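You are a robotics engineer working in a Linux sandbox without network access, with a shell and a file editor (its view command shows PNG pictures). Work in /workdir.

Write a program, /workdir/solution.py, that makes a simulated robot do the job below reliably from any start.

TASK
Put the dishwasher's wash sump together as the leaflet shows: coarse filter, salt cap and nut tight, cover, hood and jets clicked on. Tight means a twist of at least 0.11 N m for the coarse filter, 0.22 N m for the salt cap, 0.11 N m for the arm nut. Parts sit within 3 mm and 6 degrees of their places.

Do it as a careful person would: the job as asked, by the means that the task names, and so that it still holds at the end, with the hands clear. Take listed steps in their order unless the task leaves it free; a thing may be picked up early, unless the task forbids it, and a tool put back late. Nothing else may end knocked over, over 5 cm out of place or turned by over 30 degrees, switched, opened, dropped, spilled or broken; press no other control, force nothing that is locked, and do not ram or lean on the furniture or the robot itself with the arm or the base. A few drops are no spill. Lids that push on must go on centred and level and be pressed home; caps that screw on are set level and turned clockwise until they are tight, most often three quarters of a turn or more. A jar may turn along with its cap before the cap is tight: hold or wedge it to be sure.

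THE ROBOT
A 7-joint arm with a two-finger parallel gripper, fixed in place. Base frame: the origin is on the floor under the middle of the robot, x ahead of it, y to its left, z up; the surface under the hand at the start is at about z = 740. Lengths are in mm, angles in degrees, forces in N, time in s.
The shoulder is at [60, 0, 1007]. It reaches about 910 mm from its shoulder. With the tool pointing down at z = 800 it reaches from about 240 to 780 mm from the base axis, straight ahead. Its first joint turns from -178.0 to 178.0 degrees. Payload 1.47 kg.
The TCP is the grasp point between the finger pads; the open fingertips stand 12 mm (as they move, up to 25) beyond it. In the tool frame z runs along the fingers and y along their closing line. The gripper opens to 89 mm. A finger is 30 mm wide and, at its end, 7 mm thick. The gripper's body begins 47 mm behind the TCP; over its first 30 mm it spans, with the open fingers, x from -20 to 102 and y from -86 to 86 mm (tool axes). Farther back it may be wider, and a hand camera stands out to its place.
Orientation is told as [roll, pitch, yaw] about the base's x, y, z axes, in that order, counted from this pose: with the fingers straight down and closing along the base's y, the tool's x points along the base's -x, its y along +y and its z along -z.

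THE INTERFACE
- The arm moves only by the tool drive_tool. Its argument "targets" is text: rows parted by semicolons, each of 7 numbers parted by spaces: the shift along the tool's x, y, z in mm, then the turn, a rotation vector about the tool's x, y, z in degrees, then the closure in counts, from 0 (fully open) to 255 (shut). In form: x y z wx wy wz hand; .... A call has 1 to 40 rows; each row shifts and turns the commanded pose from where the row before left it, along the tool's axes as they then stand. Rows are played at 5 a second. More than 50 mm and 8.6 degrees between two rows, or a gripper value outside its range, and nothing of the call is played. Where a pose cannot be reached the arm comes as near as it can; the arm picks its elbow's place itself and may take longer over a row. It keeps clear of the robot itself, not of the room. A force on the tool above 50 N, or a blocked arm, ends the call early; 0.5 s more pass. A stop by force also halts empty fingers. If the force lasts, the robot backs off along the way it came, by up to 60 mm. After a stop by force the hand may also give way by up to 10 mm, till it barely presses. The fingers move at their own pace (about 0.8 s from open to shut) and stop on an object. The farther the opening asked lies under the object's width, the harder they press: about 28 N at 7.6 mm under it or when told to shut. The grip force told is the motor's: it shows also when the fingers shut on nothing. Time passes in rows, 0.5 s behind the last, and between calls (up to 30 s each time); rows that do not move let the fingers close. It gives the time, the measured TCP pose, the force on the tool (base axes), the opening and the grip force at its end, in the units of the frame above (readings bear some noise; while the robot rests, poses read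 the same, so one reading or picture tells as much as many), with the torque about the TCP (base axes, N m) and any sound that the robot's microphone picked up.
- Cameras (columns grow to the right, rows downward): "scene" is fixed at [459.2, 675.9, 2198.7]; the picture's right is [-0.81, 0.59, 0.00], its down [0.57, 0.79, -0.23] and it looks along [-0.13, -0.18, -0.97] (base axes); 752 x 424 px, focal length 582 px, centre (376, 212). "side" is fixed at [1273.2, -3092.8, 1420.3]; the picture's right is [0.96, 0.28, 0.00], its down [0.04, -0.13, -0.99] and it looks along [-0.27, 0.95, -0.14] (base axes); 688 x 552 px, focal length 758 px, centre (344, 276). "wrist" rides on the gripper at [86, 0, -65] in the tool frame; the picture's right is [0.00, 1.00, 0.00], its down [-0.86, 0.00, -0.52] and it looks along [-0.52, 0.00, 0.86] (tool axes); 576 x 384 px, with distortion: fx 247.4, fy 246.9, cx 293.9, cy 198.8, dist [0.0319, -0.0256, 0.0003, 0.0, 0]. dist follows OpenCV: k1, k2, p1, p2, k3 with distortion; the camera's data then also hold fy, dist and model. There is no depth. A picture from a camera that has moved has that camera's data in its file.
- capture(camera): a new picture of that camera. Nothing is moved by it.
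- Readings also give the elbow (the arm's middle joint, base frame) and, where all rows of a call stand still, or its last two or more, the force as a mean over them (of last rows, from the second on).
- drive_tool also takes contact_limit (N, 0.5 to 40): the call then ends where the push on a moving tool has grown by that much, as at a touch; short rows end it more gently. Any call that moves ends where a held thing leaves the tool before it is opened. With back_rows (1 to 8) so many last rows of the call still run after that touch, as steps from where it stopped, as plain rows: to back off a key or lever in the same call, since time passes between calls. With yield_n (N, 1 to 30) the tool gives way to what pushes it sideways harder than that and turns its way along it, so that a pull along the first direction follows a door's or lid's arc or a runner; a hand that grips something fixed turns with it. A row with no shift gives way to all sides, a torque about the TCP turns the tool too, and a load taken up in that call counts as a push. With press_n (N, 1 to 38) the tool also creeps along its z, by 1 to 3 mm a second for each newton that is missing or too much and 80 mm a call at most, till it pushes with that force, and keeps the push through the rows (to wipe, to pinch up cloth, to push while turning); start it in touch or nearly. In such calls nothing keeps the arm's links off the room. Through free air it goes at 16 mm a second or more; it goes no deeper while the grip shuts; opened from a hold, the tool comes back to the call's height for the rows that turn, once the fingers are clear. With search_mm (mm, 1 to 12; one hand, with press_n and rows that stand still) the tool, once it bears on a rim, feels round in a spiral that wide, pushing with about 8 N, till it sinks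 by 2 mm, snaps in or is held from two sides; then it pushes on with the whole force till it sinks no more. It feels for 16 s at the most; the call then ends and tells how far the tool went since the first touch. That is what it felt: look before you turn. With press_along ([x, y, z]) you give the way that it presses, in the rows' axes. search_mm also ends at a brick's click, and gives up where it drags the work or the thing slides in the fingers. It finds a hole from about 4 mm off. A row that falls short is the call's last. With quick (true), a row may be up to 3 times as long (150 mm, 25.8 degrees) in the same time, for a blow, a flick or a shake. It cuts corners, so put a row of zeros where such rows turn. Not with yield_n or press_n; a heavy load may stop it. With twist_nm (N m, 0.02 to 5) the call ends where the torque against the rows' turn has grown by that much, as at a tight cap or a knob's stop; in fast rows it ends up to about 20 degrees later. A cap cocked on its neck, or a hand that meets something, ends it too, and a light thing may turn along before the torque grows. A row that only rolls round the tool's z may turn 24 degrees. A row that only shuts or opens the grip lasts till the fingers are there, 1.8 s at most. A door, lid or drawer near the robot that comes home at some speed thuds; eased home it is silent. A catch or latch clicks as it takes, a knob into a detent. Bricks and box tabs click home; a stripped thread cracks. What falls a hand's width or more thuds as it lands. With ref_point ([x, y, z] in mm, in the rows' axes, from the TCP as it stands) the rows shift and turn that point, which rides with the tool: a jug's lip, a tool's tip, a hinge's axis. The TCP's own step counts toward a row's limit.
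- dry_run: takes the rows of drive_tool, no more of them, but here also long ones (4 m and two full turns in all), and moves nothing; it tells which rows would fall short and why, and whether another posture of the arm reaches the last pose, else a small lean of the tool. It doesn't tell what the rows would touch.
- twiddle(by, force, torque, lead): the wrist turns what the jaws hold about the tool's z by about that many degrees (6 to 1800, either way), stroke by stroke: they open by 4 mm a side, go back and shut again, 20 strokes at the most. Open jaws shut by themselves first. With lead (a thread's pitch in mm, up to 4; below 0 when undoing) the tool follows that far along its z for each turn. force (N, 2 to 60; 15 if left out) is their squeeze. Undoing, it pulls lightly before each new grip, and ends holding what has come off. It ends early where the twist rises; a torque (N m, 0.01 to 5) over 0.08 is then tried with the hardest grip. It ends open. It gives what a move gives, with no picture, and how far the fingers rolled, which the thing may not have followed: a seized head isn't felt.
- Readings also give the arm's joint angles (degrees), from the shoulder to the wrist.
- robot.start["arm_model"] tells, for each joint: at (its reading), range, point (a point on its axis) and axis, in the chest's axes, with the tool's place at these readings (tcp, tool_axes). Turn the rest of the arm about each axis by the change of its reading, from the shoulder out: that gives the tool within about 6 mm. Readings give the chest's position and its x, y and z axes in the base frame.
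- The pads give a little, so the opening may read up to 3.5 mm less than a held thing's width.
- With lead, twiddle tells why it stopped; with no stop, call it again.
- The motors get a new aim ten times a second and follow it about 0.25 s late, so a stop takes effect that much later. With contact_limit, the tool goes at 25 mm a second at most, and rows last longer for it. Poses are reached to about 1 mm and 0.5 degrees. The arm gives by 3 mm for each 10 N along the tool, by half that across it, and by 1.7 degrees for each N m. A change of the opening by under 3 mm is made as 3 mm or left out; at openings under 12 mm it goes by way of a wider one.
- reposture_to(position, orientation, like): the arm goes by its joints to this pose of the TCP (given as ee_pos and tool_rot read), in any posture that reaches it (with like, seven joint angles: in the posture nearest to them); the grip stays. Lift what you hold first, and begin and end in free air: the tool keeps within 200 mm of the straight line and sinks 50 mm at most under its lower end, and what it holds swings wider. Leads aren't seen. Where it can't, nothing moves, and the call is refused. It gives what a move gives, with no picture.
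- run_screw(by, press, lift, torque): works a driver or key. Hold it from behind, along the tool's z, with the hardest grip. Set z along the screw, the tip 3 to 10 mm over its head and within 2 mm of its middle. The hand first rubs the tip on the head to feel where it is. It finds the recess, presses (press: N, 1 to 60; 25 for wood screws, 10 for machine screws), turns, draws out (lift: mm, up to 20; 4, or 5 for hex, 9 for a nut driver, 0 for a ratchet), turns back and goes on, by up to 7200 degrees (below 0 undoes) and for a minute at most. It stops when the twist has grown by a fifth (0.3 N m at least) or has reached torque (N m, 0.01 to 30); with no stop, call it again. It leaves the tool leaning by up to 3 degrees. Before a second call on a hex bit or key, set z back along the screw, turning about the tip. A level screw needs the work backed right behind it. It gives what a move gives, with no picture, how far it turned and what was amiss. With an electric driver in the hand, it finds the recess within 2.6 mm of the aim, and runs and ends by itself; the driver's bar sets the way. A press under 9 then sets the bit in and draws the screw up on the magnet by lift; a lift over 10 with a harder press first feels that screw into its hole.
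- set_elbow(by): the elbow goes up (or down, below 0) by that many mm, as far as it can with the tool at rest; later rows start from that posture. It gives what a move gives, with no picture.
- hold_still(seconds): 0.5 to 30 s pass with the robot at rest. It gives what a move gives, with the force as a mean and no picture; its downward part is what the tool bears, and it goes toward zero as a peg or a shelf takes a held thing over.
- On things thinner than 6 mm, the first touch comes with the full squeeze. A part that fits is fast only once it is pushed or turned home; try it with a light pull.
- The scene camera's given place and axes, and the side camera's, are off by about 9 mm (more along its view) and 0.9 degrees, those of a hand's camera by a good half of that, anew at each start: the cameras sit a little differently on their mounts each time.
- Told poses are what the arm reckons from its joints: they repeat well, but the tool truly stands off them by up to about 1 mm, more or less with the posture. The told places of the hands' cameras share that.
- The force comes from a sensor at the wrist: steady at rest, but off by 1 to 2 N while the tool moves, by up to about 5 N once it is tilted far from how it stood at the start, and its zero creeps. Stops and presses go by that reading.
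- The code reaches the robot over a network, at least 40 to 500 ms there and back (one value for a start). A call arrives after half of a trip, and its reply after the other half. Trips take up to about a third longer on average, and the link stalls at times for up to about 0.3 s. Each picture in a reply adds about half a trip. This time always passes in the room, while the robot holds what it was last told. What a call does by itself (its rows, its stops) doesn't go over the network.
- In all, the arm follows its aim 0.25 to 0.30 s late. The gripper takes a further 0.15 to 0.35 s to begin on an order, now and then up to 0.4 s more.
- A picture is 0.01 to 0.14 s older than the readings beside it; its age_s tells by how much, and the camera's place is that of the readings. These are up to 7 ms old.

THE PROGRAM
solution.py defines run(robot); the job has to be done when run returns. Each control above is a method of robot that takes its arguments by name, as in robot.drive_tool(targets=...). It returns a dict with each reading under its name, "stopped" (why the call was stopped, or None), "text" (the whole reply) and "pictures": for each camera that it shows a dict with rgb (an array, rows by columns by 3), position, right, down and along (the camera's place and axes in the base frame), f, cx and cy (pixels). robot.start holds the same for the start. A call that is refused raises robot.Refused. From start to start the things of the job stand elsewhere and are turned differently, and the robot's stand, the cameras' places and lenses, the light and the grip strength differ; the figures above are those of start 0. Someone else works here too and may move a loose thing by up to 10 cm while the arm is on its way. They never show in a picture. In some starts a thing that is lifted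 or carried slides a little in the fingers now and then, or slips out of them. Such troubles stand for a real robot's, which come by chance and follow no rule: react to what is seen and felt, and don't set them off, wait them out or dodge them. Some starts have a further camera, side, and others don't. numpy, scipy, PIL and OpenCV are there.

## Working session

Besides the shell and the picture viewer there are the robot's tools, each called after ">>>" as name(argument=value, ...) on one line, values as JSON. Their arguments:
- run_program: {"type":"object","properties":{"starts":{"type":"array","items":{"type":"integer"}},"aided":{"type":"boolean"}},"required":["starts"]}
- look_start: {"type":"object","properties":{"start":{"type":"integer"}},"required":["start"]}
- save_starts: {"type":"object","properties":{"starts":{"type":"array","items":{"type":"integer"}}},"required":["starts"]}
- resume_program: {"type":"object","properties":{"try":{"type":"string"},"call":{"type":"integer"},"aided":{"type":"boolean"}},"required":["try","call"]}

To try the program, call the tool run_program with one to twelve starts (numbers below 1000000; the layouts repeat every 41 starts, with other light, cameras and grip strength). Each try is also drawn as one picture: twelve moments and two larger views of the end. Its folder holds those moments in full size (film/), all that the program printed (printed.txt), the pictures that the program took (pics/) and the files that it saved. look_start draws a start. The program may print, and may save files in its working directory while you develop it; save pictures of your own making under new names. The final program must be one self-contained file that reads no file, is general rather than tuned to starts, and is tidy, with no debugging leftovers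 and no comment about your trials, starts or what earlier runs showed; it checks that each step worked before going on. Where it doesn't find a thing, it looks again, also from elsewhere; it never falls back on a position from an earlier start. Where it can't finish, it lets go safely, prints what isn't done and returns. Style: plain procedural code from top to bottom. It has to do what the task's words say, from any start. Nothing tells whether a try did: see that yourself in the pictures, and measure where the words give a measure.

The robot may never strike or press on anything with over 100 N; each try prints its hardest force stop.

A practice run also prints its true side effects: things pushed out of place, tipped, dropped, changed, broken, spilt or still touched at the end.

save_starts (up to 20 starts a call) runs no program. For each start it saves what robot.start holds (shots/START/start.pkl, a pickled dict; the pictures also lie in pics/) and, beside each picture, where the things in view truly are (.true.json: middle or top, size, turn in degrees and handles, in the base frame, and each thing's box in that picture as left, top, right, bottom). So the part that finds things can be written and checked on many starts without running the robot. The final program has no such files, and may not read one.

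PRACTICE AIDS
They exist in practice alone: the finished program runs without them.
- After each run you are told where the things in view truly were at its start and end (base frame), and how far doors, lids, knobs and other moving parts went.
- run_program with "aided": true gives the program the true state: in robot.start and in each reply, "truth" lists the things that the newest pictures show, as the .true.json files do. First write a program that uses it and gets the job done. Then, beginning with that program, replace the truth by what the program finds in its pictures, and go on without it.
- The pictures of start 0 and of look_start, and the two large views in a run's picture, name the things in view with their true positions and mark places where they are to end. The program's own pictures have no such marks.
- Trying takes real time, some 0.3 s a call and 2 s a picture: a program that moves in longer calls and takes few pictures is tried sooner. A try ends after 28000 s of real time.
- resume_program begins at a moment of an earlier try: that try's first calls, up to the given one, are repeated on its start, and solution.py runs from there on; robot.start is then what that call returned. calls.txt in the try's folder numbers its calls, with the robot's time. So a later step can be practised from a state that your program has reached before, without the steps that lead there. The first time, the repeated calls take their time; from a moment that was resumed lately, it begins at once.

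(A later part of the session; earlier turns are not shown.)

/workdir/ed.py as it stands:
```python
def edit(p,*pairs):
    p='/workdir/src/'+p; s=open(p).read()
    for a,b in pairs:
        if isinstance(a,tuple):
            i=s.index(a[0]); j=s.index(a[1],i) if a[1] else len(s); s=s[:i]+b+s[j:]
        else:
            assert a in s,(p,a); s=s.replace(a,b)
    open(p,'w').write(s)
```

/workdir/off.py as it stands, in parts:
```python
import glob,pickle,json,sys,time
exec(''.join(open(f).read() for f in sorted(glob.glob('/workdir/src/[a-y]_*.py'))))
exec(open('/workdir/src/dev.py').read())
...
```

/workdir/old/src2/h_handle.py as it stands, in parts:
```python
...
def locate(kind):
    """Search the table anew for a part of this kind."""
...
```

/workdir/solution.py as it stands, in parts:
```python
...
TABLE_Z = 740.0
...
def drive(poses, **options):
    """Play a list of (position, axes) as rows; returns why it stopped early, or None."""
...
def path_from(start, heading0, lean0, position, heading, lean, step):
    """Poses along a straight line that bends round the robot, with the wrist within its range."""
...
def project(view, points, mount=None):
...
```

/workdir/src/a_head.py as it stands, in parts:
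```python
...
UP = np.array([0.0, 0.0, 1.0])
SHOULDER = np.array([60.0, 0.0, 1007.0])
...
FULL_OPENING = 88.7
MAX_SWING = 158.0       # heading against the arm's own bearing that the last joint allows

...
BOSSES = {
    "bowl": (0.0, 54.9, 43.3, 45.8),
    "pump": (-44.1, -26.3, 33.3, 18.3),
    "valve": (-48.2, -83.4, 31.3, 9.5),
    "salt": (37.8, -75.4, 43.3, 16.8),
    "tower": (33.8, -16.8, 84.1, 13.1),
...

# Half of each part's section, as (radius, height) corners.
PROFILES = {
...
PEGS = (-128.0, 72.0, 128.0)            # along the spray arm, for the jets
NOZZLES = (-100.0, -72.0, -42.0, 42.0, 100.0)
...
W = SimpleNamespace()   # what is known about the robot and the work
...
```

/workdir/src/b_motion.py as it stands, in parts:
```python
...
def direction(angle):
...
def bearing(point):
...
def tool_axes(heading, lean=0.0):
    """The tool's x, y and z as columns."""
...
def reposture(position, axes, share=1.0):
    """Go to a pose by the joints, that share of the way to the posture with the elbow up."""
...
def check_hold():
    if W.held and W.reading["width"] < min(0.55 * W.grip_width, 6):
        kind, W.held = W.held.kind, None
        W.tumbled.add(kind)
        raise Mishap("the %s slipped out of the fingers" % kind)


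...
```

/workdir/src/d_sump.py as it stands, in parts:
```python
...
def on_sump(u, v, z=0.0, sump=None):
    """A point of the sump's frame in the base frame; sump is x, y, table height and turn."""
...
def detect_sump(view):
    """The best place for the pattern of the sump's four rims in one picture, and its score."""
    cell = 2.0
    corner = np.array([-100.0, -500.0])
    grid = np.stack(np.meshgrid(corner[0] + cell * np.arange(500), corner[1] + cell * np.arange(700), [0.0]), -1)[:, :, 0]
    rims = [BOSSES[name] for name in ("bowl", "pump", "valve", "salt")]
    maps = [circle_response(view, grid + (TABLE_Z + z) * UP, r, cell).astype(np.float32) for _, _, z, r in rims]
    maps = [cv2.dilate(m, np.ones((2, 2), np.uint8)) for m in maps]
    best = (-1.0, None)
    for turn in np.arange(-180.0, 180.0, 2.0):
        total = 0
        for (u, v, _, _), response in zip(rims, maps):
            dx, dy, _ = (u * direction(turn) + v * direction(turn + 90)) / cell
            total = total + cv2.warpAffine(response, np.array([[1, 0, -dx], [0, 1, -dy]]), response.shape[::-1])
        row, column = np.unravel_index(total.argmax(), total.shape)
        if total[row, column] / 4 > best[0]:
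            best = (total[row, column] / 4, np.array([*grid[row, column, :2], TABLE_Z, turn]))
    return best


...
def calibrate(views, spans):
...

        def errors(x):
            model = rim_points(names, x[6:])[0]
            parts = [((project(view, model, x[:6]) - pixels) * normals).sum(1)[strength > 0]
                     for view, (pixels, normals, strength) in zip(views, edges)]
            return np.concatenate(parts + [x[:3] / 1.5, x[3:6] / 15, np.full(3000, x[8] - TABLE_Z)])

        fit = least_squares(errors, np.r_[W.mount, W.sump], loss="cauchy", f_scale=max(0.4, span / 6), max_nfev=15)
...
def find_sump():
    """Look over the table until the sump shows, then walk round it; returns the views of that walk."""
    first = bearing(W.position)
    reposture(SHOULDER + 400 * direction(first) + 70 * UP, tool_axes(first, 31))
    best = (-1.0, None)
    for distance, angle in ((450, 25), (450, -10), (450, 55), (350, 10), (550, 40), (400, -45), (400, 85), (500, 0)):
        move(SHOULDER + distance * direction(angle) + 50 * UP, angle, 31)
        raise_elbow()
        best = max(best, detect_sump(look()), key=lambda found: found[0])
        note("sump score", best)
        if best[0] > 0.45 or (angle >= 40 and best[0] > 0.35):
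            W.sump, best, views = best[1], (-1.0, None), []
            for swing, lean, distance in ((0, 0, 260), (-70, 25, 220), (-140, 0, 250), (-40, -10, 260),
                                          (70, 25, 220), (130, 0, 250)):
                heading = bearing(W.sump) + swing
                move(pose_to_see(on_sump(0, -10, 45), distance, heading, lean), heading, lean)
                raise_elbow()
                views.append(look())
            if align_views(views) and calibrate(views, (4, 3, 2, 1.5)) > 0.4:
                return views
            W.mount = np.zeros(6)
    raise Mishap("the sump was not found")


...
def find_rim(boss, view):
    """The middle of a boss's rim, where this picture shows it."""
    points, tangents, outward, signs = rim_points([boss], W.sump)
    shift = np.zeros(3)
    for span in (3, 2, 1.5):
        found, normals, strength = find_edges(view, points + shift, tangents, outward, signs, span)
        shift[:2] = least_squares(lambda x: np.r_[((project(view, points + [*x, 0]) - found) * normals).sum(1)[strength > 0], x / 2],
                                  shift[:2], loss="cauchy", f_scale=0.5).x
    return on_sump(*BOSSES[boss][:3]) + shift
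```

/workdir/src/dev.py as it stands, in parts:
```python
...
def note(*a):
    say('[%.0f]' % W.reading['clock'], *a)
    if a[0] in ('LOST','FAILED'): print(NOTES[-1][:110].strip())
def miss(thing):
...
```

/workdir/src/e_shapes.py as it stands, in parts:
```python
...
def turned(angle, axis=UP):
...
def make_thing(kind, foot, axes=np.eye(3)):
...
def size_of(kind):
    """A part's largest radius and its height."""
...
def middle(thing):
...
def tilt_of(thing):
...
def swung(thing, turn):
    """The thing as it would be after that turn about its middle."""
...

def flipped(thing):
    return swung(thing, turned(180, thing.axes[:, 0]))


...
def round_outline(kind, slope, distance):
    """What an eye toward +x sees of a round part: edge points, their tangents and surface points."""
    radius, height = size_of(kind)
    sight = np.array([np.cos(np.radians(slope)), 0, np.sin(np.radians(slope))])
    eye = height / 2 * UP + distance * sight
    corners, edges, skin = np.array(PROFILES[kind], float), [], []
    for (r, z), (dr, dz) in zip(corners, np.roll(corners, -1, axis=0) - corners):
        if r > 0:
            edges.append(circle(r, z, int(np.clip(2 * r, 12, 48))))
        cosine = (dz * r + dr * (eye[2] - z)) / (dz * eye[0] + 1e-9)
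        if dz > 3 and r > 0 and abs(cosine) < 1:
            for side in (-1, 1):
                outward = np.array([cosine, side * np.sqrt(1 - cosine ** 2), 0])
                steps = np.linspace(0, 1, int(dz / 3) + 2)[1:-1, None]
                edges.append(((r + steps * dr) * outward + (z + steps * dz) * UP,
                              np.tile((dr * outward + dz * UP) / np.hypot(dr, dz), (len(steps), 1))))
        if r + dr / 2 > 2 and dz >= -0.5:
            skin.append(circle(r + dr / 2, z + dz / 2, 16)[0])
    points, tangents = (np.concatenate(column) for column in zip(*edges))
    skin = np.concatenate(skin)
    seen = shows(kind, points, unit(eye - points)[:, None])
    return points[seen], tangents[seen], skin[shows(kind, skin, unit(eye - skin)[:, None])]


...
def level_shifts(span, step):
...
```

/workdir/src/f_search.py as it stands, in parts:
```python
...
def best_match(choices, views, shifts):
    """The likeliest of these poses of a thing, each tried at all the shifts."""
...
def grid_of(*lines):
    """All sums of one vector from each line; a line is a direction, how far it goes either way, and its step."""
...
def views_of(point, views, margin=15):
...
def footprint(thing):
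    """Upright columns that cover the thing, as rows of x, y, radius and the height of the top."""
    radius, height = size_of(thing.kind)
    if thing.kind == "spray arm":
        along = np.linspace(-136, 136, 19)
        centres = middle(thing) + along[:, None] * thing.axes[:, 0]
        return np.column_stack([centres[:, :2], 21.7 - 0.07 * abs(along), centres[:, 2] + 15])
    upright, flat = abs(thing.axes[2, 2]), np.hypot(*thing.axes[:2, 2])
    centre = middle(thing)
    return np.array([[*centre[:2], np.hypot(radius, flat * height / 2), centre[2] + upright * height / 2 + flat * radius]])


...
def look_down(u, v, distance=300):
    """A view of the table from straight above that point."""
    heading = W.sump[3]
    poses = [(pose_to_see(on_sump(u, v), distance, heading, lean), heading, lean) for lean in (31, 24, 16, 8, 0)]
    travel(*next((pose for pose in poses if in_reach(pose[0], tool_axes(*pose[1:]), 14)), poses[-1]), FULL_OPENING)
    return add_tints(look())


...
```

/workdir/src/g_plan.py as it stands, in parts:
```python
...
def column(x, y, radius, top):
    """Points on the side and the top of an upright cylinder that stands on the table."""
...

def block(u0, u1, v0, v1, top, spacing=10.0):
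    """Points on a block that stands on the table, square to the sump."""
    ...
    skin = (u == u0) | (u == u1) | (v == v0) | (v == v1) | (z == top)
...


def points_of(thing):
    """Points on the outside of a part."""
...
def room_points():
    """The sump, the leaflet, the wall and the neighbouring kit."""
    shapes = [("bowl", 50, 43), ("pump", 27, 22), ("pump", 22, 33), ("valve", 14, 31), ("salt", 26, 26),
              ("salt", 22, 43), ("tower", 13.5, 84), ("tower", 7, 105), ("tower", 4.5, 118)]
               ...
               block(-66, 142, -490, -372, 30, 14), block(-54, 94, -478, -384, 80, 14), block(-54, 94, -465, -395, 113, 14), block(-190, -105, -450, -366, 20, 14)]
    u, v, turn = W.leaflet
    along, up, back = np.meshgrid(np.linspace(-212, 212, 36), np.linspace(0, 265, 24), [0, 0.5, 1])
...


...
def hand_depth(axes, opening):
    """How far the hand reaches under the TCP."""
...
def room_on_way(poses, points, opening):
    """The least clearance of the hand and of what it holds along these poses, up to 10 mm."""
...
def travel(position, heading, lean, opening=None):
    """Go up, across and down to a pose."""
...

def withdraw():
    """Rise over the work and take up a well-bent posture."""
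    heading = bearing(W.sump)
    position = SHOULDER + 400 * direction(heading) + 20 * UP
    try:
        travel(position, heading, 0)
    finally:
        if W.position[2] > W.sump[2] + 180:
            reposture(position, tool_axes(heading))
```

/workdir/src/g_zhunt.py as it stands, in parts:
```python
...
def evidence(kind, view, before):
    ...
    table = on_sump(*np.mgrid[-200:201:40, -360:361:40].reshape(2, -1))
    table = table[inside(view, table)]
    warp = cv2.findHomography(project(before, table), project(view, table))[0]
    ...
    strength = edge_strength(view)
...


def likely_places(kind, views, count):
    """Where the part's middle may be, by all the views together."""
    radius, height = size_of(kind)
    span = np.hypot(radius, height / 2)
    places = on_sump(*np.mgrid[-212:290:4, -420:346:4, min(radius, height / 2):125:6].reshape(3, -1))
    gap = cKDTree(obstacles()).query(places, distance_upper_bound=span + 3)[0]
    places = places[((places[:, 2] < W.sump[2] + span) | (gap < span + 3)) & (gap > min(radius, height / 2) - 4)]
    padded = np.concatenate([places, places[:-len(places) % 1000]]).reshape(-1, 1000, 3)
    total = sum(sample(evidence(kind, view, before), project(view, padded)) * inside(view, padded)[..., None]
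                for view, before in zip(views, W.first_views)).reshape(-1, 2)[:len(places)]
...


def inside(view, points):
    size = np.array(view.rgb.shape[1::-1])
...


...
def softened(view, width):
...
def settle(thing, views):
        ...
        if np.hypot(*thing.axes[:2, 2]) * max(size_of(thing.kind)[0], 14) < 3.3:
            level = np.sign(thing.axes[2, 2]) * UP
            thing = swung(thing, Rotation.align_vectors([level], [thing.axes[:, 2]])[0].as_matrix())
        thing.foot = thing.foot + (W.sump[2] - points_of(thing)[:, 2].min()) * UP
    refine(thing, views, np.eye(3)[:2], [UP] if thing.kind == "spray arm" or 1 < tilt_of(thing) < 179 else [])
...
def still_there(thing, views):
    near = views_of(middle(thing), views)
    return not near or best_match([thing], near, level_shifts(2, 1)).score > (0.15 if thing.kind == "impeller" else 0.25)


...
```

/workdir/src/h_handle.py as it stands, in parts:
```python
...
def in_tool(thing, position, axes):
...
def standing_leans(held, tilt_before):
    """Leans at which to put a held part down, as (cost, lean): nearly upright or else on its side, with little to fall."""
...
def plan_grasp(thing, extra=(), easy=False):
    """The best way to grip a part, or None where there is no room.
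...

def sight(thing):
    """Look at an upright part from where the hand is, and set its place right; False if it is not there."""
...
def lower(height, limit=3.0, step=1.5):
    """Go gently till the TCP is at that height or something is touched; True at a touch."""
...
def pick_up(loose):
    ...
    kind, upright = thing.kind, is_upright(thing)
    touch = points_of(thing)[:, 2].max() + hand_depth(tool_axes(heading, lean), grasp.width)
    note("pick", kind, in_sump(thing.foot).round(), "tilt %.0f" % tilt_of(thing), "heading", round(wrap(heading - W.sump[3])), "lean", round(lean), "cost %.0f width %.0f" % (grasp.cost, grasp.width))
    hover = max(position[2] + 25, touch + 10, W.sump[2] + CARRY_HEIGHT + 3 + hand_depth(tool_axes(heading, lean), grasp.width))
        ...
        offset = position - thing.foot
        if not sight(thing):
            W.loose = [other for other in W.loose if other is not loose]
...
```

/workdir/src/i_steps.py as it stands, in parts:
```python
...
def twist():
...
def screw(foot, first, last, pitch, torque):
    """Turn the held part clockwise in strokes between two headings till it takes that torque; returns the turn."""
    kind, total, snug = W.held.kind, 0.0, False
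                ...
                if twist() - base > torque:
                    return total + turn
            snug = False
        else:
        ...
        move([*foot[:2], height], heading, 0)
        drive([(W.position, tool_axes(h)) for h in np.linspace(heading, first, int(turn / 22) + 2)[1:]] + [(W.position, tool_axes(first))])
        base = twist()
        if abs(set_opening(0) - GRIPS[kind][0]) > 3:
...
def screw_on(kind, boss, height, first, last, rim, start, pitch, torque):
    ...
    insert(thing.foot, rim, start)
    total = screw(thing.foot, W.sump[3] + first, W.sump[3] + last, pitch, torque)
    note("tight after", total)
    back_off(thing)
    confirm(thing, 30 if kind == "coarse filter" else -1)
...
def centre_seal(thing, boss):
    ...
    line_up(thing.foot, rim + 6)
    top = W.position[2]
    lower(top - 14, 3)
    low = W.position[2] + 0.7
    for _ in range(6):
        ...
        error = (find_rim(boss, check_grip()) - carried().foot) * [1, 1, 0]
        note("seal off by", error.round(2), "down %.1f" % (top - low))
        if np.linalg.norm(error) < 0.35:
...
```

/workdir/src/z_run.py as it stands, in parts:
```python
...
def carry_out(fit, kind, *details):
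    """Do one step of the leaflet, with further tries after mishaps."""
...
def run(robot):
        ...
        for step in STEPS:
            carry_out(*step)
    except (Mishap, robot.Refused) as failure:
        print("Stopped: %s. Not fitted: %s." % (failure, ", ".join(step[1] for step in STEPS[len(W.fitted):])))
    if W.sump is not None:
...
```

View /workdir/runs/036_start47/film.png

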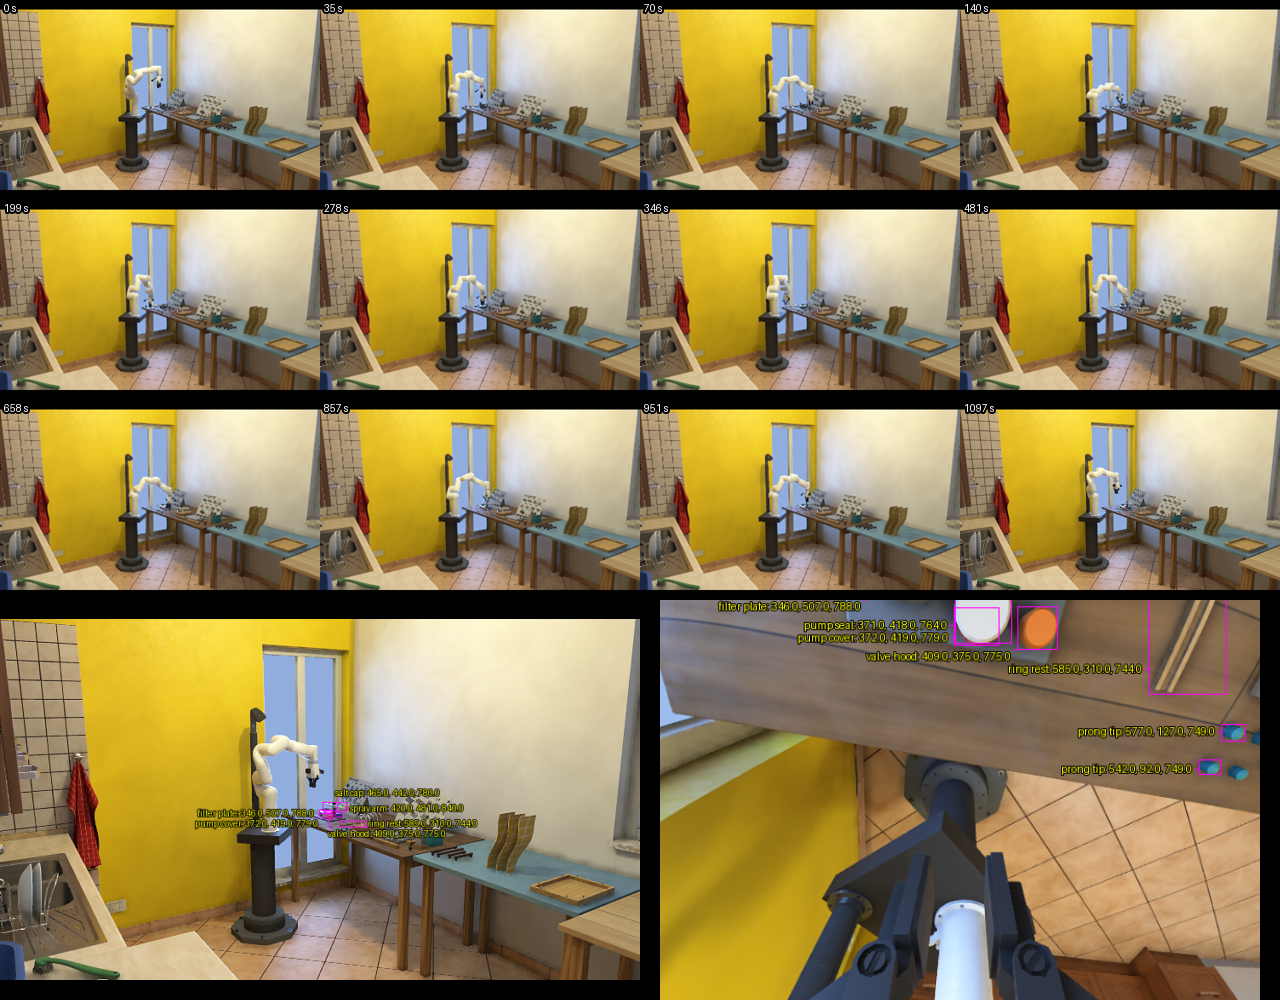

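```bash
cd /workdir; cat runs/03[156]_*/notes.txt | grep -o "inserted to [0-9.]* of 105" | awk '{printf "%d\n", $3+0.5}' | sort -n | uniq -c | tr '\n' ';'; echo; cat runs/036_*/notes.txt | grep -A3 "of 105" | grep -o "^[0-9-][0-9.]*:.*" | cut -c1-110 | head -20; grep -h "JET AGAIN\|ELBOW\|REFUSED\|SHORT" runs/036_*/notes.txt | cut -c1-150; cat runs/036_*/notes.txt | grep -o "^.*tight after" | sed 's/.*|//' | awk '{print $1, $(NF-5),$(NF-4),$(NF-3)}' | tr '\n' ';'
```

```text
      1 101;     38 102;     33 103;      8 104;      4 105;      1 106;      6 107;      4 108;      8 109;
10.5:-0 9.4:0 8.0:1 7.2:2 6.8:4 6.1:5 5.7:6 5.4:7 4.9:8 4.5:10 4.1:11 3.7:12 [1133] heard snap
2.9:14 [1138] pick spray jet [-171. -203.    0.] tilt 0 heading 59 lean 0 cost 0 width 16
11.5:3 11.2:4 11.0:5 10.4:8 10.3:9 10.1:10 9.9:12 9.7:13 [1186] heard snap
8.9:13 [1190] pick spray jet [-173.  173.    0.] tilt 0 heading -70 lean 0 cost 0 width 16
10.2:0 9.6:0 8.3:2 7.8:3 7.2:5 6.9:5 6.8:6 6.3:8 5.6:10 5.3:11 4.9:12 4.6:13 [1228] heard snap
3.8:14 [1238] END 16
10.1:0 9.1:1 7.9:2 7.2:4 6.7:5 6.1:6 5.9:6 5.1:9 4.7:10 4.5:12 4.1:13 [1047] heard snap
3.3:14 [1053] pick spray jet [-147. -203.    0.] tilt 0 heading 82 lean 0 cost 0 width 16
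11.2:4 11.0:5 10.8:6 10.3:9 10.1:10 10.0:11 9.9:12 [1100] heard snap
9.1:14 [1104] pick spray jet [-182.  -13.    0.] tilt 0 heading -87 lean 0 cost 0 width 16
10.1:1 9.5:2 8.0:2 7.5:4 7.2:5 6.8:6 6.2:7 5.7:8 5.3:10 5.0:11 4.5:12 4.2:14 [1143] heard snap
3.6:14 [1153] END 16
10.8:1 10.3:2 9.0:3 8.5:4 8.0:5 7.5:7 6.8:8 6.4:10 6.0:12 5.7:13 [964] heard snap
5.0:15 [969] pick spray jet [ -50. -149.    0.] tilt 0 heading 95 lean 0 cost 0 width 16
10.4:4 10.0:5 9.8:7 9.6:9 9.3:10 9.0:12 [1018] heard snap
8.1:14 [1023] pick spray jet [-188. -209.    0.] tilt 0 heading -146 lean 0 cost 0 width 16
10.6:1 8.9:1 8.2:2 7.1:3 7.0:5 6.5:6 6.2:7 5.3:9 4.7:10 4.6:11 3.8:13 [1074] heard snap
3.1:15 [1085] END 16
10.5:-0 9.5:1 8.2:2 7.8:3 7.0:5 6.4:6 5.9:8 5.1:9 4.8:11 4.4:12 [851] heard snap
3.9:13 [856] pick spray jet [  16. -335.    0.] tilt 0 heading 94 lean 0 cost 0 width 16
[91] REFUSED
[520] SHORT [1.6 6.2 1.7] [-10.1, 43.1, 40.4, 94.1, 7.1, 62.8, -113.8]
348 0.16 0.18 0.20;723 0.14 0.16 0.38;2151 0.16 0.17 0.20;345 0.16 0.16 0.19;723 F2,3 T-0.28 0.56;2144 0.17 0.17 0.19;345 0.17 0.17 0.18;723 0.19 0.30 0.46;2145 0.14 0.16 0.18;347 0.16 0.18 0.20;724 0.22 0.15 0.46;2146 0.16 0.15 0.18;348 T-0.09 0.16 0.18;722 0.22 0.30 0.37;2146 0.16 0.17 0.23;346 0.17 0.16 0.19;724 0.20 0.09 0.36;2146 0.09 0.13 0.19;347 0.17 0.18 0.19;722 0.05 0.09 0.38;2145 0.17 0.18 0.19;345 0.18 0.17 0.20;724 F5,-0 T-0.30 0.39;2145 0.11 0.17 0.19;345 0.18 0.18 0.19;723 0.27 0.14 0.40;2143 0.16 0.17 0.19;346 0.16 0.17 0.19;726 T-0.21 0.30 0.38;2146 0.16 0.18 0.19;
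```

```bash
cd /workdir; cat > x2.py <<'E'
from ed import edit
edit('b_motion.py', ("""    if W.held and W.reading["width"] < min(0.55 * W.grip_width, 6):
""", """    if W.held and ("left the tool" in str(W.reading["stopped"]) or W.reading["width"] < min(0.55 * W.grip_width, 6)):
"""))
edit('g_plan.py', (('def withdraw():', None), '''def withdraw():
    """Rise over the work and take up a well-bent posture, with the camera looking down."""
    heading = bearing(W.sump)
    position = SHOULDER + 430 * direction(heading) + 20 * UP
    try:
        travel(position, heading, LOOK_LEAN)
    finally:
        if W.position[2] > W.sump[2] + 180:
            reposture(position, tool_axes(heading, LOOK_LEAN))
'''))
edit('a_head.py', ("MAX_SWING =", "LOOK_LEAN = 31.0        # at which the hand camera looks straight down\nMAX_SWING ="))
edit('d_sump.py', ("tool_axes(first, 31)", "tool_axes(first, LOOK_LEAN)"), ("50 * UP, angle, 31)", "50 * UP, angle, LOOK_LEAN)"))
edit('f_search.py', ("for lean in (31, 24, 16, 8, 0)]", "for lean in (LOOK_LEAN, 24, 16, 8, 0)]"))
E
python x2.py; cat > final.py <<'E'
import glob,re
text=''.join(open(f).read() for f in sorted(glob.glob('/workdir/src/[a-y]_*.py'))+['/workdir/src/z_run.py'])
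lines=[l for l in text.split('\n') if not re.match(r'\s*((if .*: )?(note|say)\(|W\.tag = )',l)]
text='\n'.join(lines)
text=re.sub(r'\n+(# -{20,} .*)\n+',r'\n\n\n\1\n\n',text)
open('/workdir/solution.py','w').write(text)
E
python final.py; python -m pyflakes solution.py; python -m pycodestyle --version 2>/dev/null; awk 'length>120{print FILENAME": "FNR": "length}' solution.py | wc -l; wc solution.py; awk 'length>120{print FNR": "$0}' solution.py
```

```text
25
 1922 11651 90173 solution.py
390:     grid = np.stack(np.meshgrid(corner[0] + cell * np.arange(500), corner[1] + cell * np.arange(700), [0.0]), -1)[:, :, 0]
409:     outward = np.tile(np.column_stack([np.cos(np.radians(angles)), np.sin(np.radians(angles)), 0 * angles]), (len(names), 1))
492:         shift[:2] = least_squares(lambda x: np.r_[((project(view, points + [*x, 0]) - found) * normals).sum(1)[strength > 0], x / 2],
595:     shape = round_outline(thing.kind, min(2 * round(slope / 2), 89), 1.2 ** round(np.log(np.linalg.norm(eye)) / np.log(1.2)))
684:     scores = np.array([edge_score(choice, views, shifts) * colour_score(choice, views, shifts) ** 0.2 for choice in choices])
709:             pixels = project(view, arm.foot + patch + side * np.array([42, PEGS[1], 100])[:, None, None] * arm.axes[:, 0])
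762:     return np.array([[*centre[:2], np.hypot(radius, flat * height / 2), centre[2] + upright * height / 2 + flat * radius]])
773:     return any((cKDTree(points_of(other)).query(own)[0] < 4.5).mean() > 0.42 or np.linalg.norm(middle(thing) - middle(other)) < 9
838:     return np.array([centre + a * along + b * np.cross(UP, along) for a in np.arange(-108, 109, 4) for b in (-11, 0, 11)])
863:     u, v, z = np.meshgrid(*(np.linspace(a, b, int(abs(b - a) / spacing) + 2) for a, b in ((u0, u1), (v0, v1), (0, top))))
872:     corners += [((r + r2) / 2, (z + z2) / 2) for (r, z), (r2, z2) in zip(corners, corners[1:]) if max(abs(r2 - r), z2 - z) > 12]
887:     points += [block(-75.5, 75.5, -110.5, 110.5, 12, 7), block(33, 57, -132, 132, 8), block(-700, 300, 390, 391, 560, 25),
888:                block(-66, 142, -490, -372, 30, 14), block(-54, 94, -478, -384, 80, 14), block(-54, 94, -465, -395, 113, 14), block(-190, -105, -450, -366, 20, 14)]
933:     return -(np.array([[-15.5, 0, tip], [15.5, 0, tip], [102, 0, -47], [-20, 0, tip - 55], [-48, 0, -77]]) @ axes[2]).min()
970:     return [start, *((place, heading + angle - bearing(position), lean) for position, heading, lean in (start, end)), end]
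981:             found = room_on_way([pose for here, there in zip(stops, stops[1:]) for pose in path_from(*here, *there, 12)],
1156:     soft, shifts = [softened(view, 0.8 * step) for view in views], grid_of(*((way, 4 * step, step) for way in np.eye(3)))
1211:     return not near or best_match([thing], near, level_shifts(2, 1)).score > (0.15 if thing.kind == "impeller" else 0.25)
1287:     """Leans at which to put a held part down, as (cost, lean): nearly upright or else on its side, with little to fall."""
1331:             cost = abs(side) / 6 + (10 - depth) / 3 + standing_leans(in_tool(thing, position, axes), tilt_of(thing))[0][0]
1413:     hover = max(position[2] + 25, touch + 10, W.sump[2] + CARRY_HEIGHT + 3 + hand_depth(tool_axes(heading, lean), grasp.width))
1449:         held = swung(held, Rotation.align_vectors([axis * ([0, 1, 0] if endwise else [1, 0, 1])], [axis])[0].as_matrix())
1510:             if (pose_margin(points, position, axes, [W.grip_width + 11]) > 8 and tree.query(outside[:, :2])[0].min() > 10
1513:                 if trials > 40 or plan_grasp(make_thing(kind, spot, turned(new_heading)) if stands else lying, extra, True):
1649:         drive([(W.position, tool_axes(h)) for h in np.linspace(heading, first, int(turn / 22) + 2)[1:]] + [(W.position, tool_axes(first))])
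python3.13: No module named pyflakes
```

```bash
cd /workdir; cat > x2.py <<'E'
from ed import edit
edit('d_sump.py',
 ("""    corner = np.array([-100.0, -500.0])
    grid = np.stack(np.meshgrid(corner[0] + cell * np.arange(500), corner[1] + cell * np.arange(700), [0.0]), -1)[:, :, 0]
""", """    grid = np.stack(np.meshgrid(np.arange(-100, 900, cell), np.arange(-500, 900, cell), [0.0]), -1)[:, :, 0]
"""),
 ("""    outward = np.tile(np.column_stack([np.cos(np.radians(angles)), np.sin(np.radians(angles)), 0 * angles]), (len(names), 1))
""", """    outward = np.tile([direction(angle) for angle in angles], (len(names), 1))
"""),
 (("        shift[:2] = least_squares(lambda", "    return on_sump(*BOSSES[boss][:3])"), """
        def errors(x):
            return np.r_[((project(view, points + [*x, 0]) - found) * normals).sum(1)[strength > 0], x / 2]

        shift[:2] = least_squares(errors, shift[:2], loss="cauchy", f_scale=0.5).x
"""))
edit('e_shapes.py',
 ("""    shape = round_outline(thing.kind, min(2 * round(slope / 2), 89), 1.2 ** round(np.log(np.linalg.norm(eye)) / np.log(1.2)))
""", """    distance = 1.2 ** round(np.log(np.linalg.norm(eye)) / np.log(1.2))
    shape = round_outline(thing.kind, min(2 * round(slope / 2), 89), distance)
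"""))
edit('f_search.py',
 ("** 0.2 for choice in choices])", "** 0.2\n                       for choice in choices])"),
 ("""            pixels = project(view, arm.foot + patch + side * np.array([42, PEGS[1], 100])[:, None, None] * arm.axes[:, 0])
""", """            along = side * np.array([NOZZLES[3], PEGS[1], NOZZLES[4]])
            pixels = project(view, arm.foot + patch + along[:, None, None] * arm.axes[:, 0])
"""),
 ("""    centre = middle(thing)
    return np.array([[*centre[:2], np.hypot(radius, flat * height / 2), centre[2] + upright * height / 2 + flat * radius]])
""", """    x, y, z = middle(thing)
    return np.array([[x, y, np.hypot(radius, flat * height / 2), z + upright * height / 2 + flat * radius]])
"""),
 ("> 0.42 or np.linalg", "> 0.42\n               or np.linalg"),
 ("np.cross(UP, along) for a in np.arange(-108", "np.cross(UP, along)\n                     for a in np.arange(-108"))
edit('g_plan.py',
 ("""    u, v, z = np.meshgrid(*(np.linspace(a, b, int(abs(b - a) / spacing) + 2) for a, b in ((u0, u1), (v0, v1), (0, top))))
""", """    u, v, z = np.meshgrid(*(np.linspace(a, b, int((b - a) / spacing) + 2) for a, b in ((u0, u1), (v0, v1), (0, top))))
"""),
 ("zip(corners, corners[1:]) if max(abs", "zip(corners, corners[1:])\n                if max(abs"),
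 (("    shapes = [(\"bowl\"", "    u, v, turn = W.leaflet"), """    points = [column(*on_sump(*BOSSES[name][:2])[:2], radius, W.sump[2] + top) for name, radius, top in COLUMNS]
    points += [block(*box) for box in BLOCKS]
"""),
 ("""    return -(np.array([[-15.5, 0, tip], [15.5, 0, tip], [102, 0, -47], [-20, 0, tip - 55], [-48, 0, -77]]) @ axes[2]).min()
""", """    corners = np.array([[-15.5, 0, tip], [15.5, 0, tip], [102, 0, -47], [-20, 0, tip - 55], [-48, 0, -77]])
    return -(corners @ axes[2]).min()
"""),
 ("""    return [start, *((place, heading + angle - bearing(position), lean) for position, heading, lean in (start, end)), end]
""", """    turning = [(place, heading + angle - bearing(position), lean) for position, heading, lean in (start, end)]
    return [start, *turning, end]
"""),
 ("""            found = room_on_way([pose for here, there in zip(stops, stops[1:]) for pose in path_from(*here, *there, 12)],
                                points, opening)
""", """            poses = [pose for here, there in zip(stops, stops[1:]) for pose in path_from(*here, *there, 12)]
            found = room_on_way(poses, points, opening)
"""),
 ("def block(u0, u1, v0, v1, top, spacing=10.0):", "def block(u0, u1, v0, v1, top, spacing):"))
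edit('a_head.py', ("# Half of each part's section", '''# What the hand keeps clear of: the bosses, as radius and height, and blocks in the sump's frame,
# as the ranges of u and v, the height, and the spacing of the points that stand for them.
COLUMNS = (("bowl", 50, 43), ("pump", 27, 22), ("pump", 22, 33), ("valve", 14, 31), ("salt", 26, 26), ("salt", 22, 43),
           ("tower", 13.5, 84), ("tower", 7, 105), ("tower", 4.5, 118))
BLOCKS = (
    (-75.5, 75.5, -110.5, 110.5, 12, 7), (33, 57, -132, 132, 8, 10),        # the sump's base and its clamps
    (-700, 300, 390, 391, 560, 25),                                         # the wall
    (-66, 142, -490, -372, 30, 14), (-54, 94, -478, -384, 80, 14),          # the neighbouring kit
    (-54, 94, -465, -395, 113, 14), (-190, -105, -450, -366, 20, 14),
)

# Half of each part's section'''))
edit('g_zhunt.py',
 ("""    soft, shifts = [softened(view, 0.8 * step) for view in views], grid_of(*((way, 4 * step, step) for way in np.eye(3)))
""", """    soft = [softened(view, 0.8 * step) for view in views]
    shifts = grid_of(*((way, 4 * step, step) for way in np.eye(3)))
"""),
 ("""    near = views_of(middle(thing), views)
    return not near or best_match([thing], near, level_shifts(2, 1)).score > (0.15 if thing.kind == "impeller" else 0.25)
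""", """    near, least = views_of(middle(thing), views), 0.15 if thing.kind == "impeller" else 0.25
    return not near or best_match([thing], near, level_shifts(2, 1)).score > least
"""))
edit('h_handle.py',
 ('''"""Leans at which to put a held part down, as (cost, lean): nearly upright or else on its side, with little to fall."""''',
  '''"""Leans at which to put a held part down, as (cost, lean): upright or else on its side, with little to fall."""'''),
 ("""            cost = abs(side) / 6 + (10 - depth) / 3 + standing_leans(in_tool(thing, position, axes), tilt_of(thing))[0][0]
""", """            cost = standing_leans(in_tool(thing, position, axes), tilt_of(thing))[0][0]
            cost += abs(side) / 6 + (10 - depth) / 3
"""),
 ("""    touch = points_of(thing)[:, 2].max() + hand_depth(tool_axes(heading, lean), grasp.width)
""", """    depth = hand_depth(tool_axes(heading, lean), grasp.width)
    touch = points_of(thing)[:, 2].max() + depth
"""),
 ("CARRY_HEIGHT + 3 + hand_depth(tool_axes(heading, lean), grasp.width))", "CARRY_HEIGHT + 3 + depth)"),
 ("""        held = swung(held, Rotation.align_vectors([axis * ([0, 1, 0] if endwise else [1, 0, 1])], [axis])[0].as_matrix())
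""", """        held = pointed(held, axis * ([0, 1, 0] if endwise else [1, 0, 1]))
"""),
 ("> 8 and tree.query(outside[:, :2])[0].min() > 10\n                    and in_sump", "> 8\n                    and tree.query(outside[:, :2])[0].min() > 10 and in_sump"),
 ("""                if trials > 40 or plan_grasp(make_thing(kind, spot, turned(new_heading)) if stands else lying, extra, True):
""", """                left = make_thing(kind, spot, turned(new_heading)) if stands else lying
                if trials > 40 or plan_grasp(left, extra, easy=True):
"""))
edit('e_shapes.py', ("def flipped(thing):", '''def pointed(thing, way):
    """The thing as it would be after the least turn that points its axis that way."""
    return swung(thing, Rotation.align_vectors([way], [thing.axes[:, 2]])[0].as_matrix())


def flipped(thing):'''))
edit('g_zhunt.py', ("""            level = np.sign(thing.axes[2, 2]) * UP
            thing = swung(thing, Rotation.align_vectors([level], [thing.axes[:, 2]])[0].as_matrix())
""", """            thing = pointed(thing, np.sign(thing.axes[2, 2]) * UP)
"""))
edit('i_steps.py',
 ("""        drive([(W.position, tool_axes(h)) for h in np.linspace(heading, first, int(turn / 22) + 2)[1:]] + [(W.position, tool_axes(first))])
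""", """        back = np.linspace(heading, first, int(turn / 22) + 2)[1:]
        drive([(W.position, tool_axes(angle)) for angle in (*back, first)])
"""))
E
python x2.py; cat > lint.py <<'E'
import ast,builtins,sys
src=open('/workdir/solution.py').read(); tree=ast.parse(src)
glob_defs={}
for n in tree.body:
    if isinstance(n,(ast.FunctionDef,ast.ClassDef)): glob_defs[n.name]=n
    elif isinstance(n,ast.Assign):
        for t in n.targets:
            for m in ast.walk(t):
                if isinstance(m,ast.Name): glob_defs[m.id]=n
    elif isinstance(n,(ast.Import,ast.ImportFrom)):
        for a in n.names: glob_defs[a.asname or a.name]=n
loads={m.id for m in ast.walk(tree) if isinstance(m,ast.Name) and isinstance(m.ctx,ast.Load)}
print('unused globals',[g for g in glob_defs if g not in loads])
for f in [n for n in tree.body if isinstance(n,ast.FunctionDef)]:
    st={m.id for m in ast.walk(f) if isinstance(m,ast.Name) and isinstance(m.ctx,ast.Store)}|{a.arg for a in ast.walk(f) if isinstance(a,ast.arg)}|{m.name for m in ast.walk(f) if isinstance(m,(ast.FunctionDef,ast.ExceptHandler)) and m is not f and m.name}
    ld={m.id for m in ast.walk(f) if isinstance(m,ast.Name) and isinstance(m.ctx,ast.Load)}
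    if st-ld-{'_'}: print(f.name,'unused',st-ld-{'_'})
    u=ld-st-set(glob_defs)-set(dir(builtins))
    if u: print(f.name,'UNDEFINED',u)
    sh=st&set(glob_defs)
    if sh: print(f.name,'shadows',sh)
print('long',[i+1 for i,l in enumerate(src.split('\n')) if len(l)>120])
E
python final.py; python lint.py
```

```text
unused globals ['run']
detect_sump shadows {'column'}
section shadows {'inside'}
shows shadows {'sight'}
round_outline unused {'radius'}
round_outline shadows {'column', 'sight'}
blade_outline shadows {'column'}
find_leaflet shadows {'inside'}
look_round shadows {'sight'}
screw_on unused {'total'}
long []
```

```bash
cd /workdir; cat > x2.py <<'E'
from ed import edit
edit('d_sump.py', ("row, column = np.unravel_index(total.argmax(), total.shape)\n        if total[row, column] / 4 > best[0]:\n            best = (total[row, column] / 4, np.array([*grid[row, column, :2], TABLE_Z, turn]))",
  "peak = np.unravel_index(total.argmax(), total.shape)\n        if total[peak] / 4 > best[0]:\n            best = (total[peak] / 4, np.array([*grid[peak][:2], TABLE_Z, turn]))"))
edit('e_shapes.py', ("    radius, height = size_of(kind)\n    sight = np.array([np.cos(np.radians(slope)), 0, np.sin(np.radians(slope))])\n    eye = height / 2 * UP + distance * sight\n",
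  "    eye = size_of(kind)[1] / 2 * UP + distance * np.array([np.cos(np.radians(slope)), 0, np.sin(np.radians(slope))])\n"),
  ("np.concatenate(column) for column in zip(*edges)", "np.concatenate(pieces) for pieces in zip(*edges)"))
edit('g_zhunt.py', ("def inside(view, points):", "def in_picture(view, points):"), ("table[inside(view, table)]", "table[in_picture(view, table)]"), ("* inside(view, padded)", "* in_picture(view, padded)"))
edit('h_handle.py', ("def sight(thing):", "def locate(thing):"), ("if not sight(thing):", "if not locate(thing):"))
edit('i_steps.py', ("till it takes that torque; returns the turn.", "till it takes that torque."),
 ("                    return total + turn\n", """                    print("The %s is tight: %.2f N m after %d degrees." % (kind, twist() - base, total + turn))
                    return
"""),
 ("    total = screw(thing.foot", "    screw(thing.foot"), ("""    note("tight after", total)\n""", ""),
 ("""    top = W.position[2]
    lower(top - 14, 3)
""", """    lower(W.position[2] - 14, 3)
"""), (""", "down %.1f" % (top - low))""", ")"))
edit('z_run.py', ("""                raise

""", """                raise
            print("Trying again: %s." % mishap)

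"""), ("""            carry_out(*step)
""", """            carry_out(*step)
        print("The sump is put together.")
"""))
edit('dev.py', ("    if a[0] in ('LOST','FAILED')", "    if a[0] in ('FAILED',)"))
E
python x2.py; python final.py; python lint.py; sed -n '/^# -* picking up/,$p' solution.py | head -150
```

```text
unused globals ['run']
long []
# ---------------------------------------------------------------- picking up and setting down

def locate(thing):
    """Look at an upright part from where the hand is, and set its place right; False if it is not there."""
    view = add_tints(look(), W.table)
    shifts = level_shifts(18, 0.75)
    thing.foot = thing.foot + shifts[edge_score(thing, [view], shifts).argmax()]
    if thing.kind == "spray arm":
        turn_arm(thing, [view], np.arange(-9, 9.1, 1.0))
    else:
        refine(thing, [view], np.eye(3)[:2])
    return thing.score > 0.3


def lower(height, limit=3.0, step=1.5):
    """Go gently till the TCP is at that height or something is touched; True at a touch."""
    position, axes = W.position, W.axes
    stopped = move([*position[:2], height], step=step, contact_limit=limit)
    if stopped:
        W.position, W.axes = np.array([*position[:2], W.position[2]]), axes
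    return bool(stopped)


def pick_up(loose):
    """Grip a loose part where it lies, and lift it off; True if it can be fitted from that grip."""
    if abs(W.reading["joint angles"][2]) > 35:
        withdraw()
    grasp = plan_grasp(loose)
    if grasp is None:
        W.loose = [other for other in W.loose if other is not loose]
        raise Mishap("there is no room to grip the " + loose.kind)
    thing, heading, lean, position = grasp.thing, grasp.heading, grasp.lean, grasp.position
    kind, upright = thing.kind, is_upright(thing)
    depth = hand_depth(tool_axes(heading, lean), grasp.width)
    touch = points_of(thing)[:, 2].max() + depth
    hover = max(position[2] + 25, touch + 10, W.sump[2] + CARRY_HEIGHT + 3 + depth)
    W.blocked.append((position, heading))
    travel([*position[:2], hover], heading, lean, grasp.gap)
    if upright:
        offset = position - thing.foot
        if not locate(thing):
            W.loose = [other for other in W.loose if other is not loose]
            raise Mishap("the %s is not where it was" % kind)
        if kind == "spray arm":
            heading += wrap(2 * (azimuth(thing.axes[:, 0]) - heading)) / 2
        position = thing.foot + offset
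    move([*position[:2], hover], heading, lean)
    correct_pose(0.9)
    W.loose = [other for other in W.loose if other is not loose]
    if not lower(touch + 4, 4, 5):
        lower(position[2], 4, 2.5)
    if W.position[2] > position[2] + (4.2 if kind in RINGS or not upright else 3.2):
        raise Mishap("the fingers met something at the " + kind)
    W.grip_width = set_opening(0)
    least, most = (grasp.width, grasp.width) if grasp.ready else (4, grasp.gap - 5)
    if not least - 2.5 < W.grip_width < most + 2.5:
        set_opening(max(grasp.gap, W.grip_width + 6))
        raise Mishap("the fingers missed the " + kind)
    W.held, W.picked_tilt = squared_up(in_tool(thing, measured_pose()[0], W.axes)), tilt_of(thing)
    if lower(W.position[2] + 8, 12, 4):
        let_go(20)
        raise Mishap("the %s does not come free" % kind)
    W.blocked.pop()
    return grasp.ready


def squared_up(held):
    """A gripped part as the pads leave it: centred between them and square to them."""
    axis = held.axes[:, 2]
    endwise = abs(axis[1]) > 0.75
    if held.kind != "spray arm":
        held = pointed(held, axis * ([0, 1, 0] if endwise else [1, 0, 1]))
    if not endwise:
        held.foot[1] = 2 - size_of(held.kind)[0] if held.kind in SEALS else 0
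    return held


def check_grip():
    """Look at the held part, and note where it has slid to in the fingers; returns the view."""
    view = add_tints(look(), W.table)
    expected = carried(view.tcp, view.tool)
    x, y, z = view.tool.T
    if expected.kind in SEALS:
        pitches = [swung(expected, turned(pitch, y)) for pitch in (0, -8, 8)]
        seen = best_match(pitches, [view], grid_of((x, 10, 0.75), (z, 10, 0.75)))
        moved = refine(seen, [view], [x, z], np.eye(3)[:2]).score > 0.4
    else:
        shifts = grid_of((x, 7, 0.5), (z, 7, 0.5))
        scores = edge_score(expected, [view], shifts) - 0.035 * np.linalg.norm(shifts, axis=1)
        seen = make_thing(expected.kind, expected.foot + shifts[scores.argmax()], expected.axes)
        seen.score = edge_score(seen, [view])[0]
        moved = seen.score > edge_score(expected, [view])[0] + 0.15
    if moved:
        W.held = in_tool(seen, view.tcp, view.tool)
    return view


def let_go(rise, gap=None):
    """Open the fingers a little and draw them up off the part."""
    thing, W.held = carried(), None
    set_opening(gap or W.grip_width + 8)
    go(path_from(W.position, *heading_and_lean(W.axes), W.position + rise * UP, *heading_and_lean(W.axes), 12))
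    return thing


def tcp_for(foot, axes):
    """Where the TCP has to be for the held part's foot to be there."""
    return foot - axes @ W.held.foot


def free_spot(lean, extra):
    """A pose that puts the held part on the table where it is easy to take again, or None."""
    kind, heading, tilt = W.held.kind, heading_and_lean(W.axes)[0], tilt_at(W.held, lean)
    stands = tilt < righting_angle(kind)
    points = np.concatenate([obstacles(), *extra])
    tree = cKDTree(points[:, :2])
    spots = on_sump(*np.mgrid[-160:200:15, -330:300:15].reshape(2, -1))
    room = tree.query(spots[:, :2])[0] - size_of(kind)[0]
    value = np.minimum(room, 50) - np.linalg.norm(spots - W.position, axis=1) / 25
    if tilt > 5:
        u, v, _ = in_sump(spots).T
        value += np.minimum(np.minimum(u + 213, 346 - v), 130) / 2
    for place, _ in W.blocked:
        value -= 40 * (np.linalg.norm(spots[:, :2] - place[:2], axis=1) < 50)
    value[(reach(spots.T) < 280) | (reach(spots.T) > 660) | (room < 12)] = -np.inf
    trials = 0
    for spot in spots[np.argsort(-value)[:min(80, np.isfinite(value).sum())]]:
        for new_heading in sorted(bearing(spot) + np.arange(-150, 151, 15.0), key=lambda h: abs(wrap(h - heading))):
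            axes = tool_axes(new_heading, lean)
            position = spot - (axes @ middle(W.held)) * [1, 1, 0] + depth_under_tcp(axes) * UP
            lying = carried(position, axes)
            outside = points_of(lying)
            if (pose_margin(points, position, axes, [W.grip_width + 11]) > 8
                    and tree.query(outside[:, :2])[0].min() > 10 and in_sump(outside)[:, 0].min() > -205):
                trials += not stands
                left = make_thing(kind, spot, turned(new_heading)) if stands else lying
                if trials > 40 or plan_grasp(left, extra, easy=True):
                    return position, new_heading
                if stands:
                    break
    return None


def set_aside(extra=(), firm=True):
    """Put the held part on a free spot of the table, as nearly upright as the grip allows; returns it as it lies."""
    kind = W.held.kind
    for _, lean in standing_leans(W.held, W.picked_tilt)[:8]:
        spot = free_spot(lean, extra)
        if spot:
            break
```

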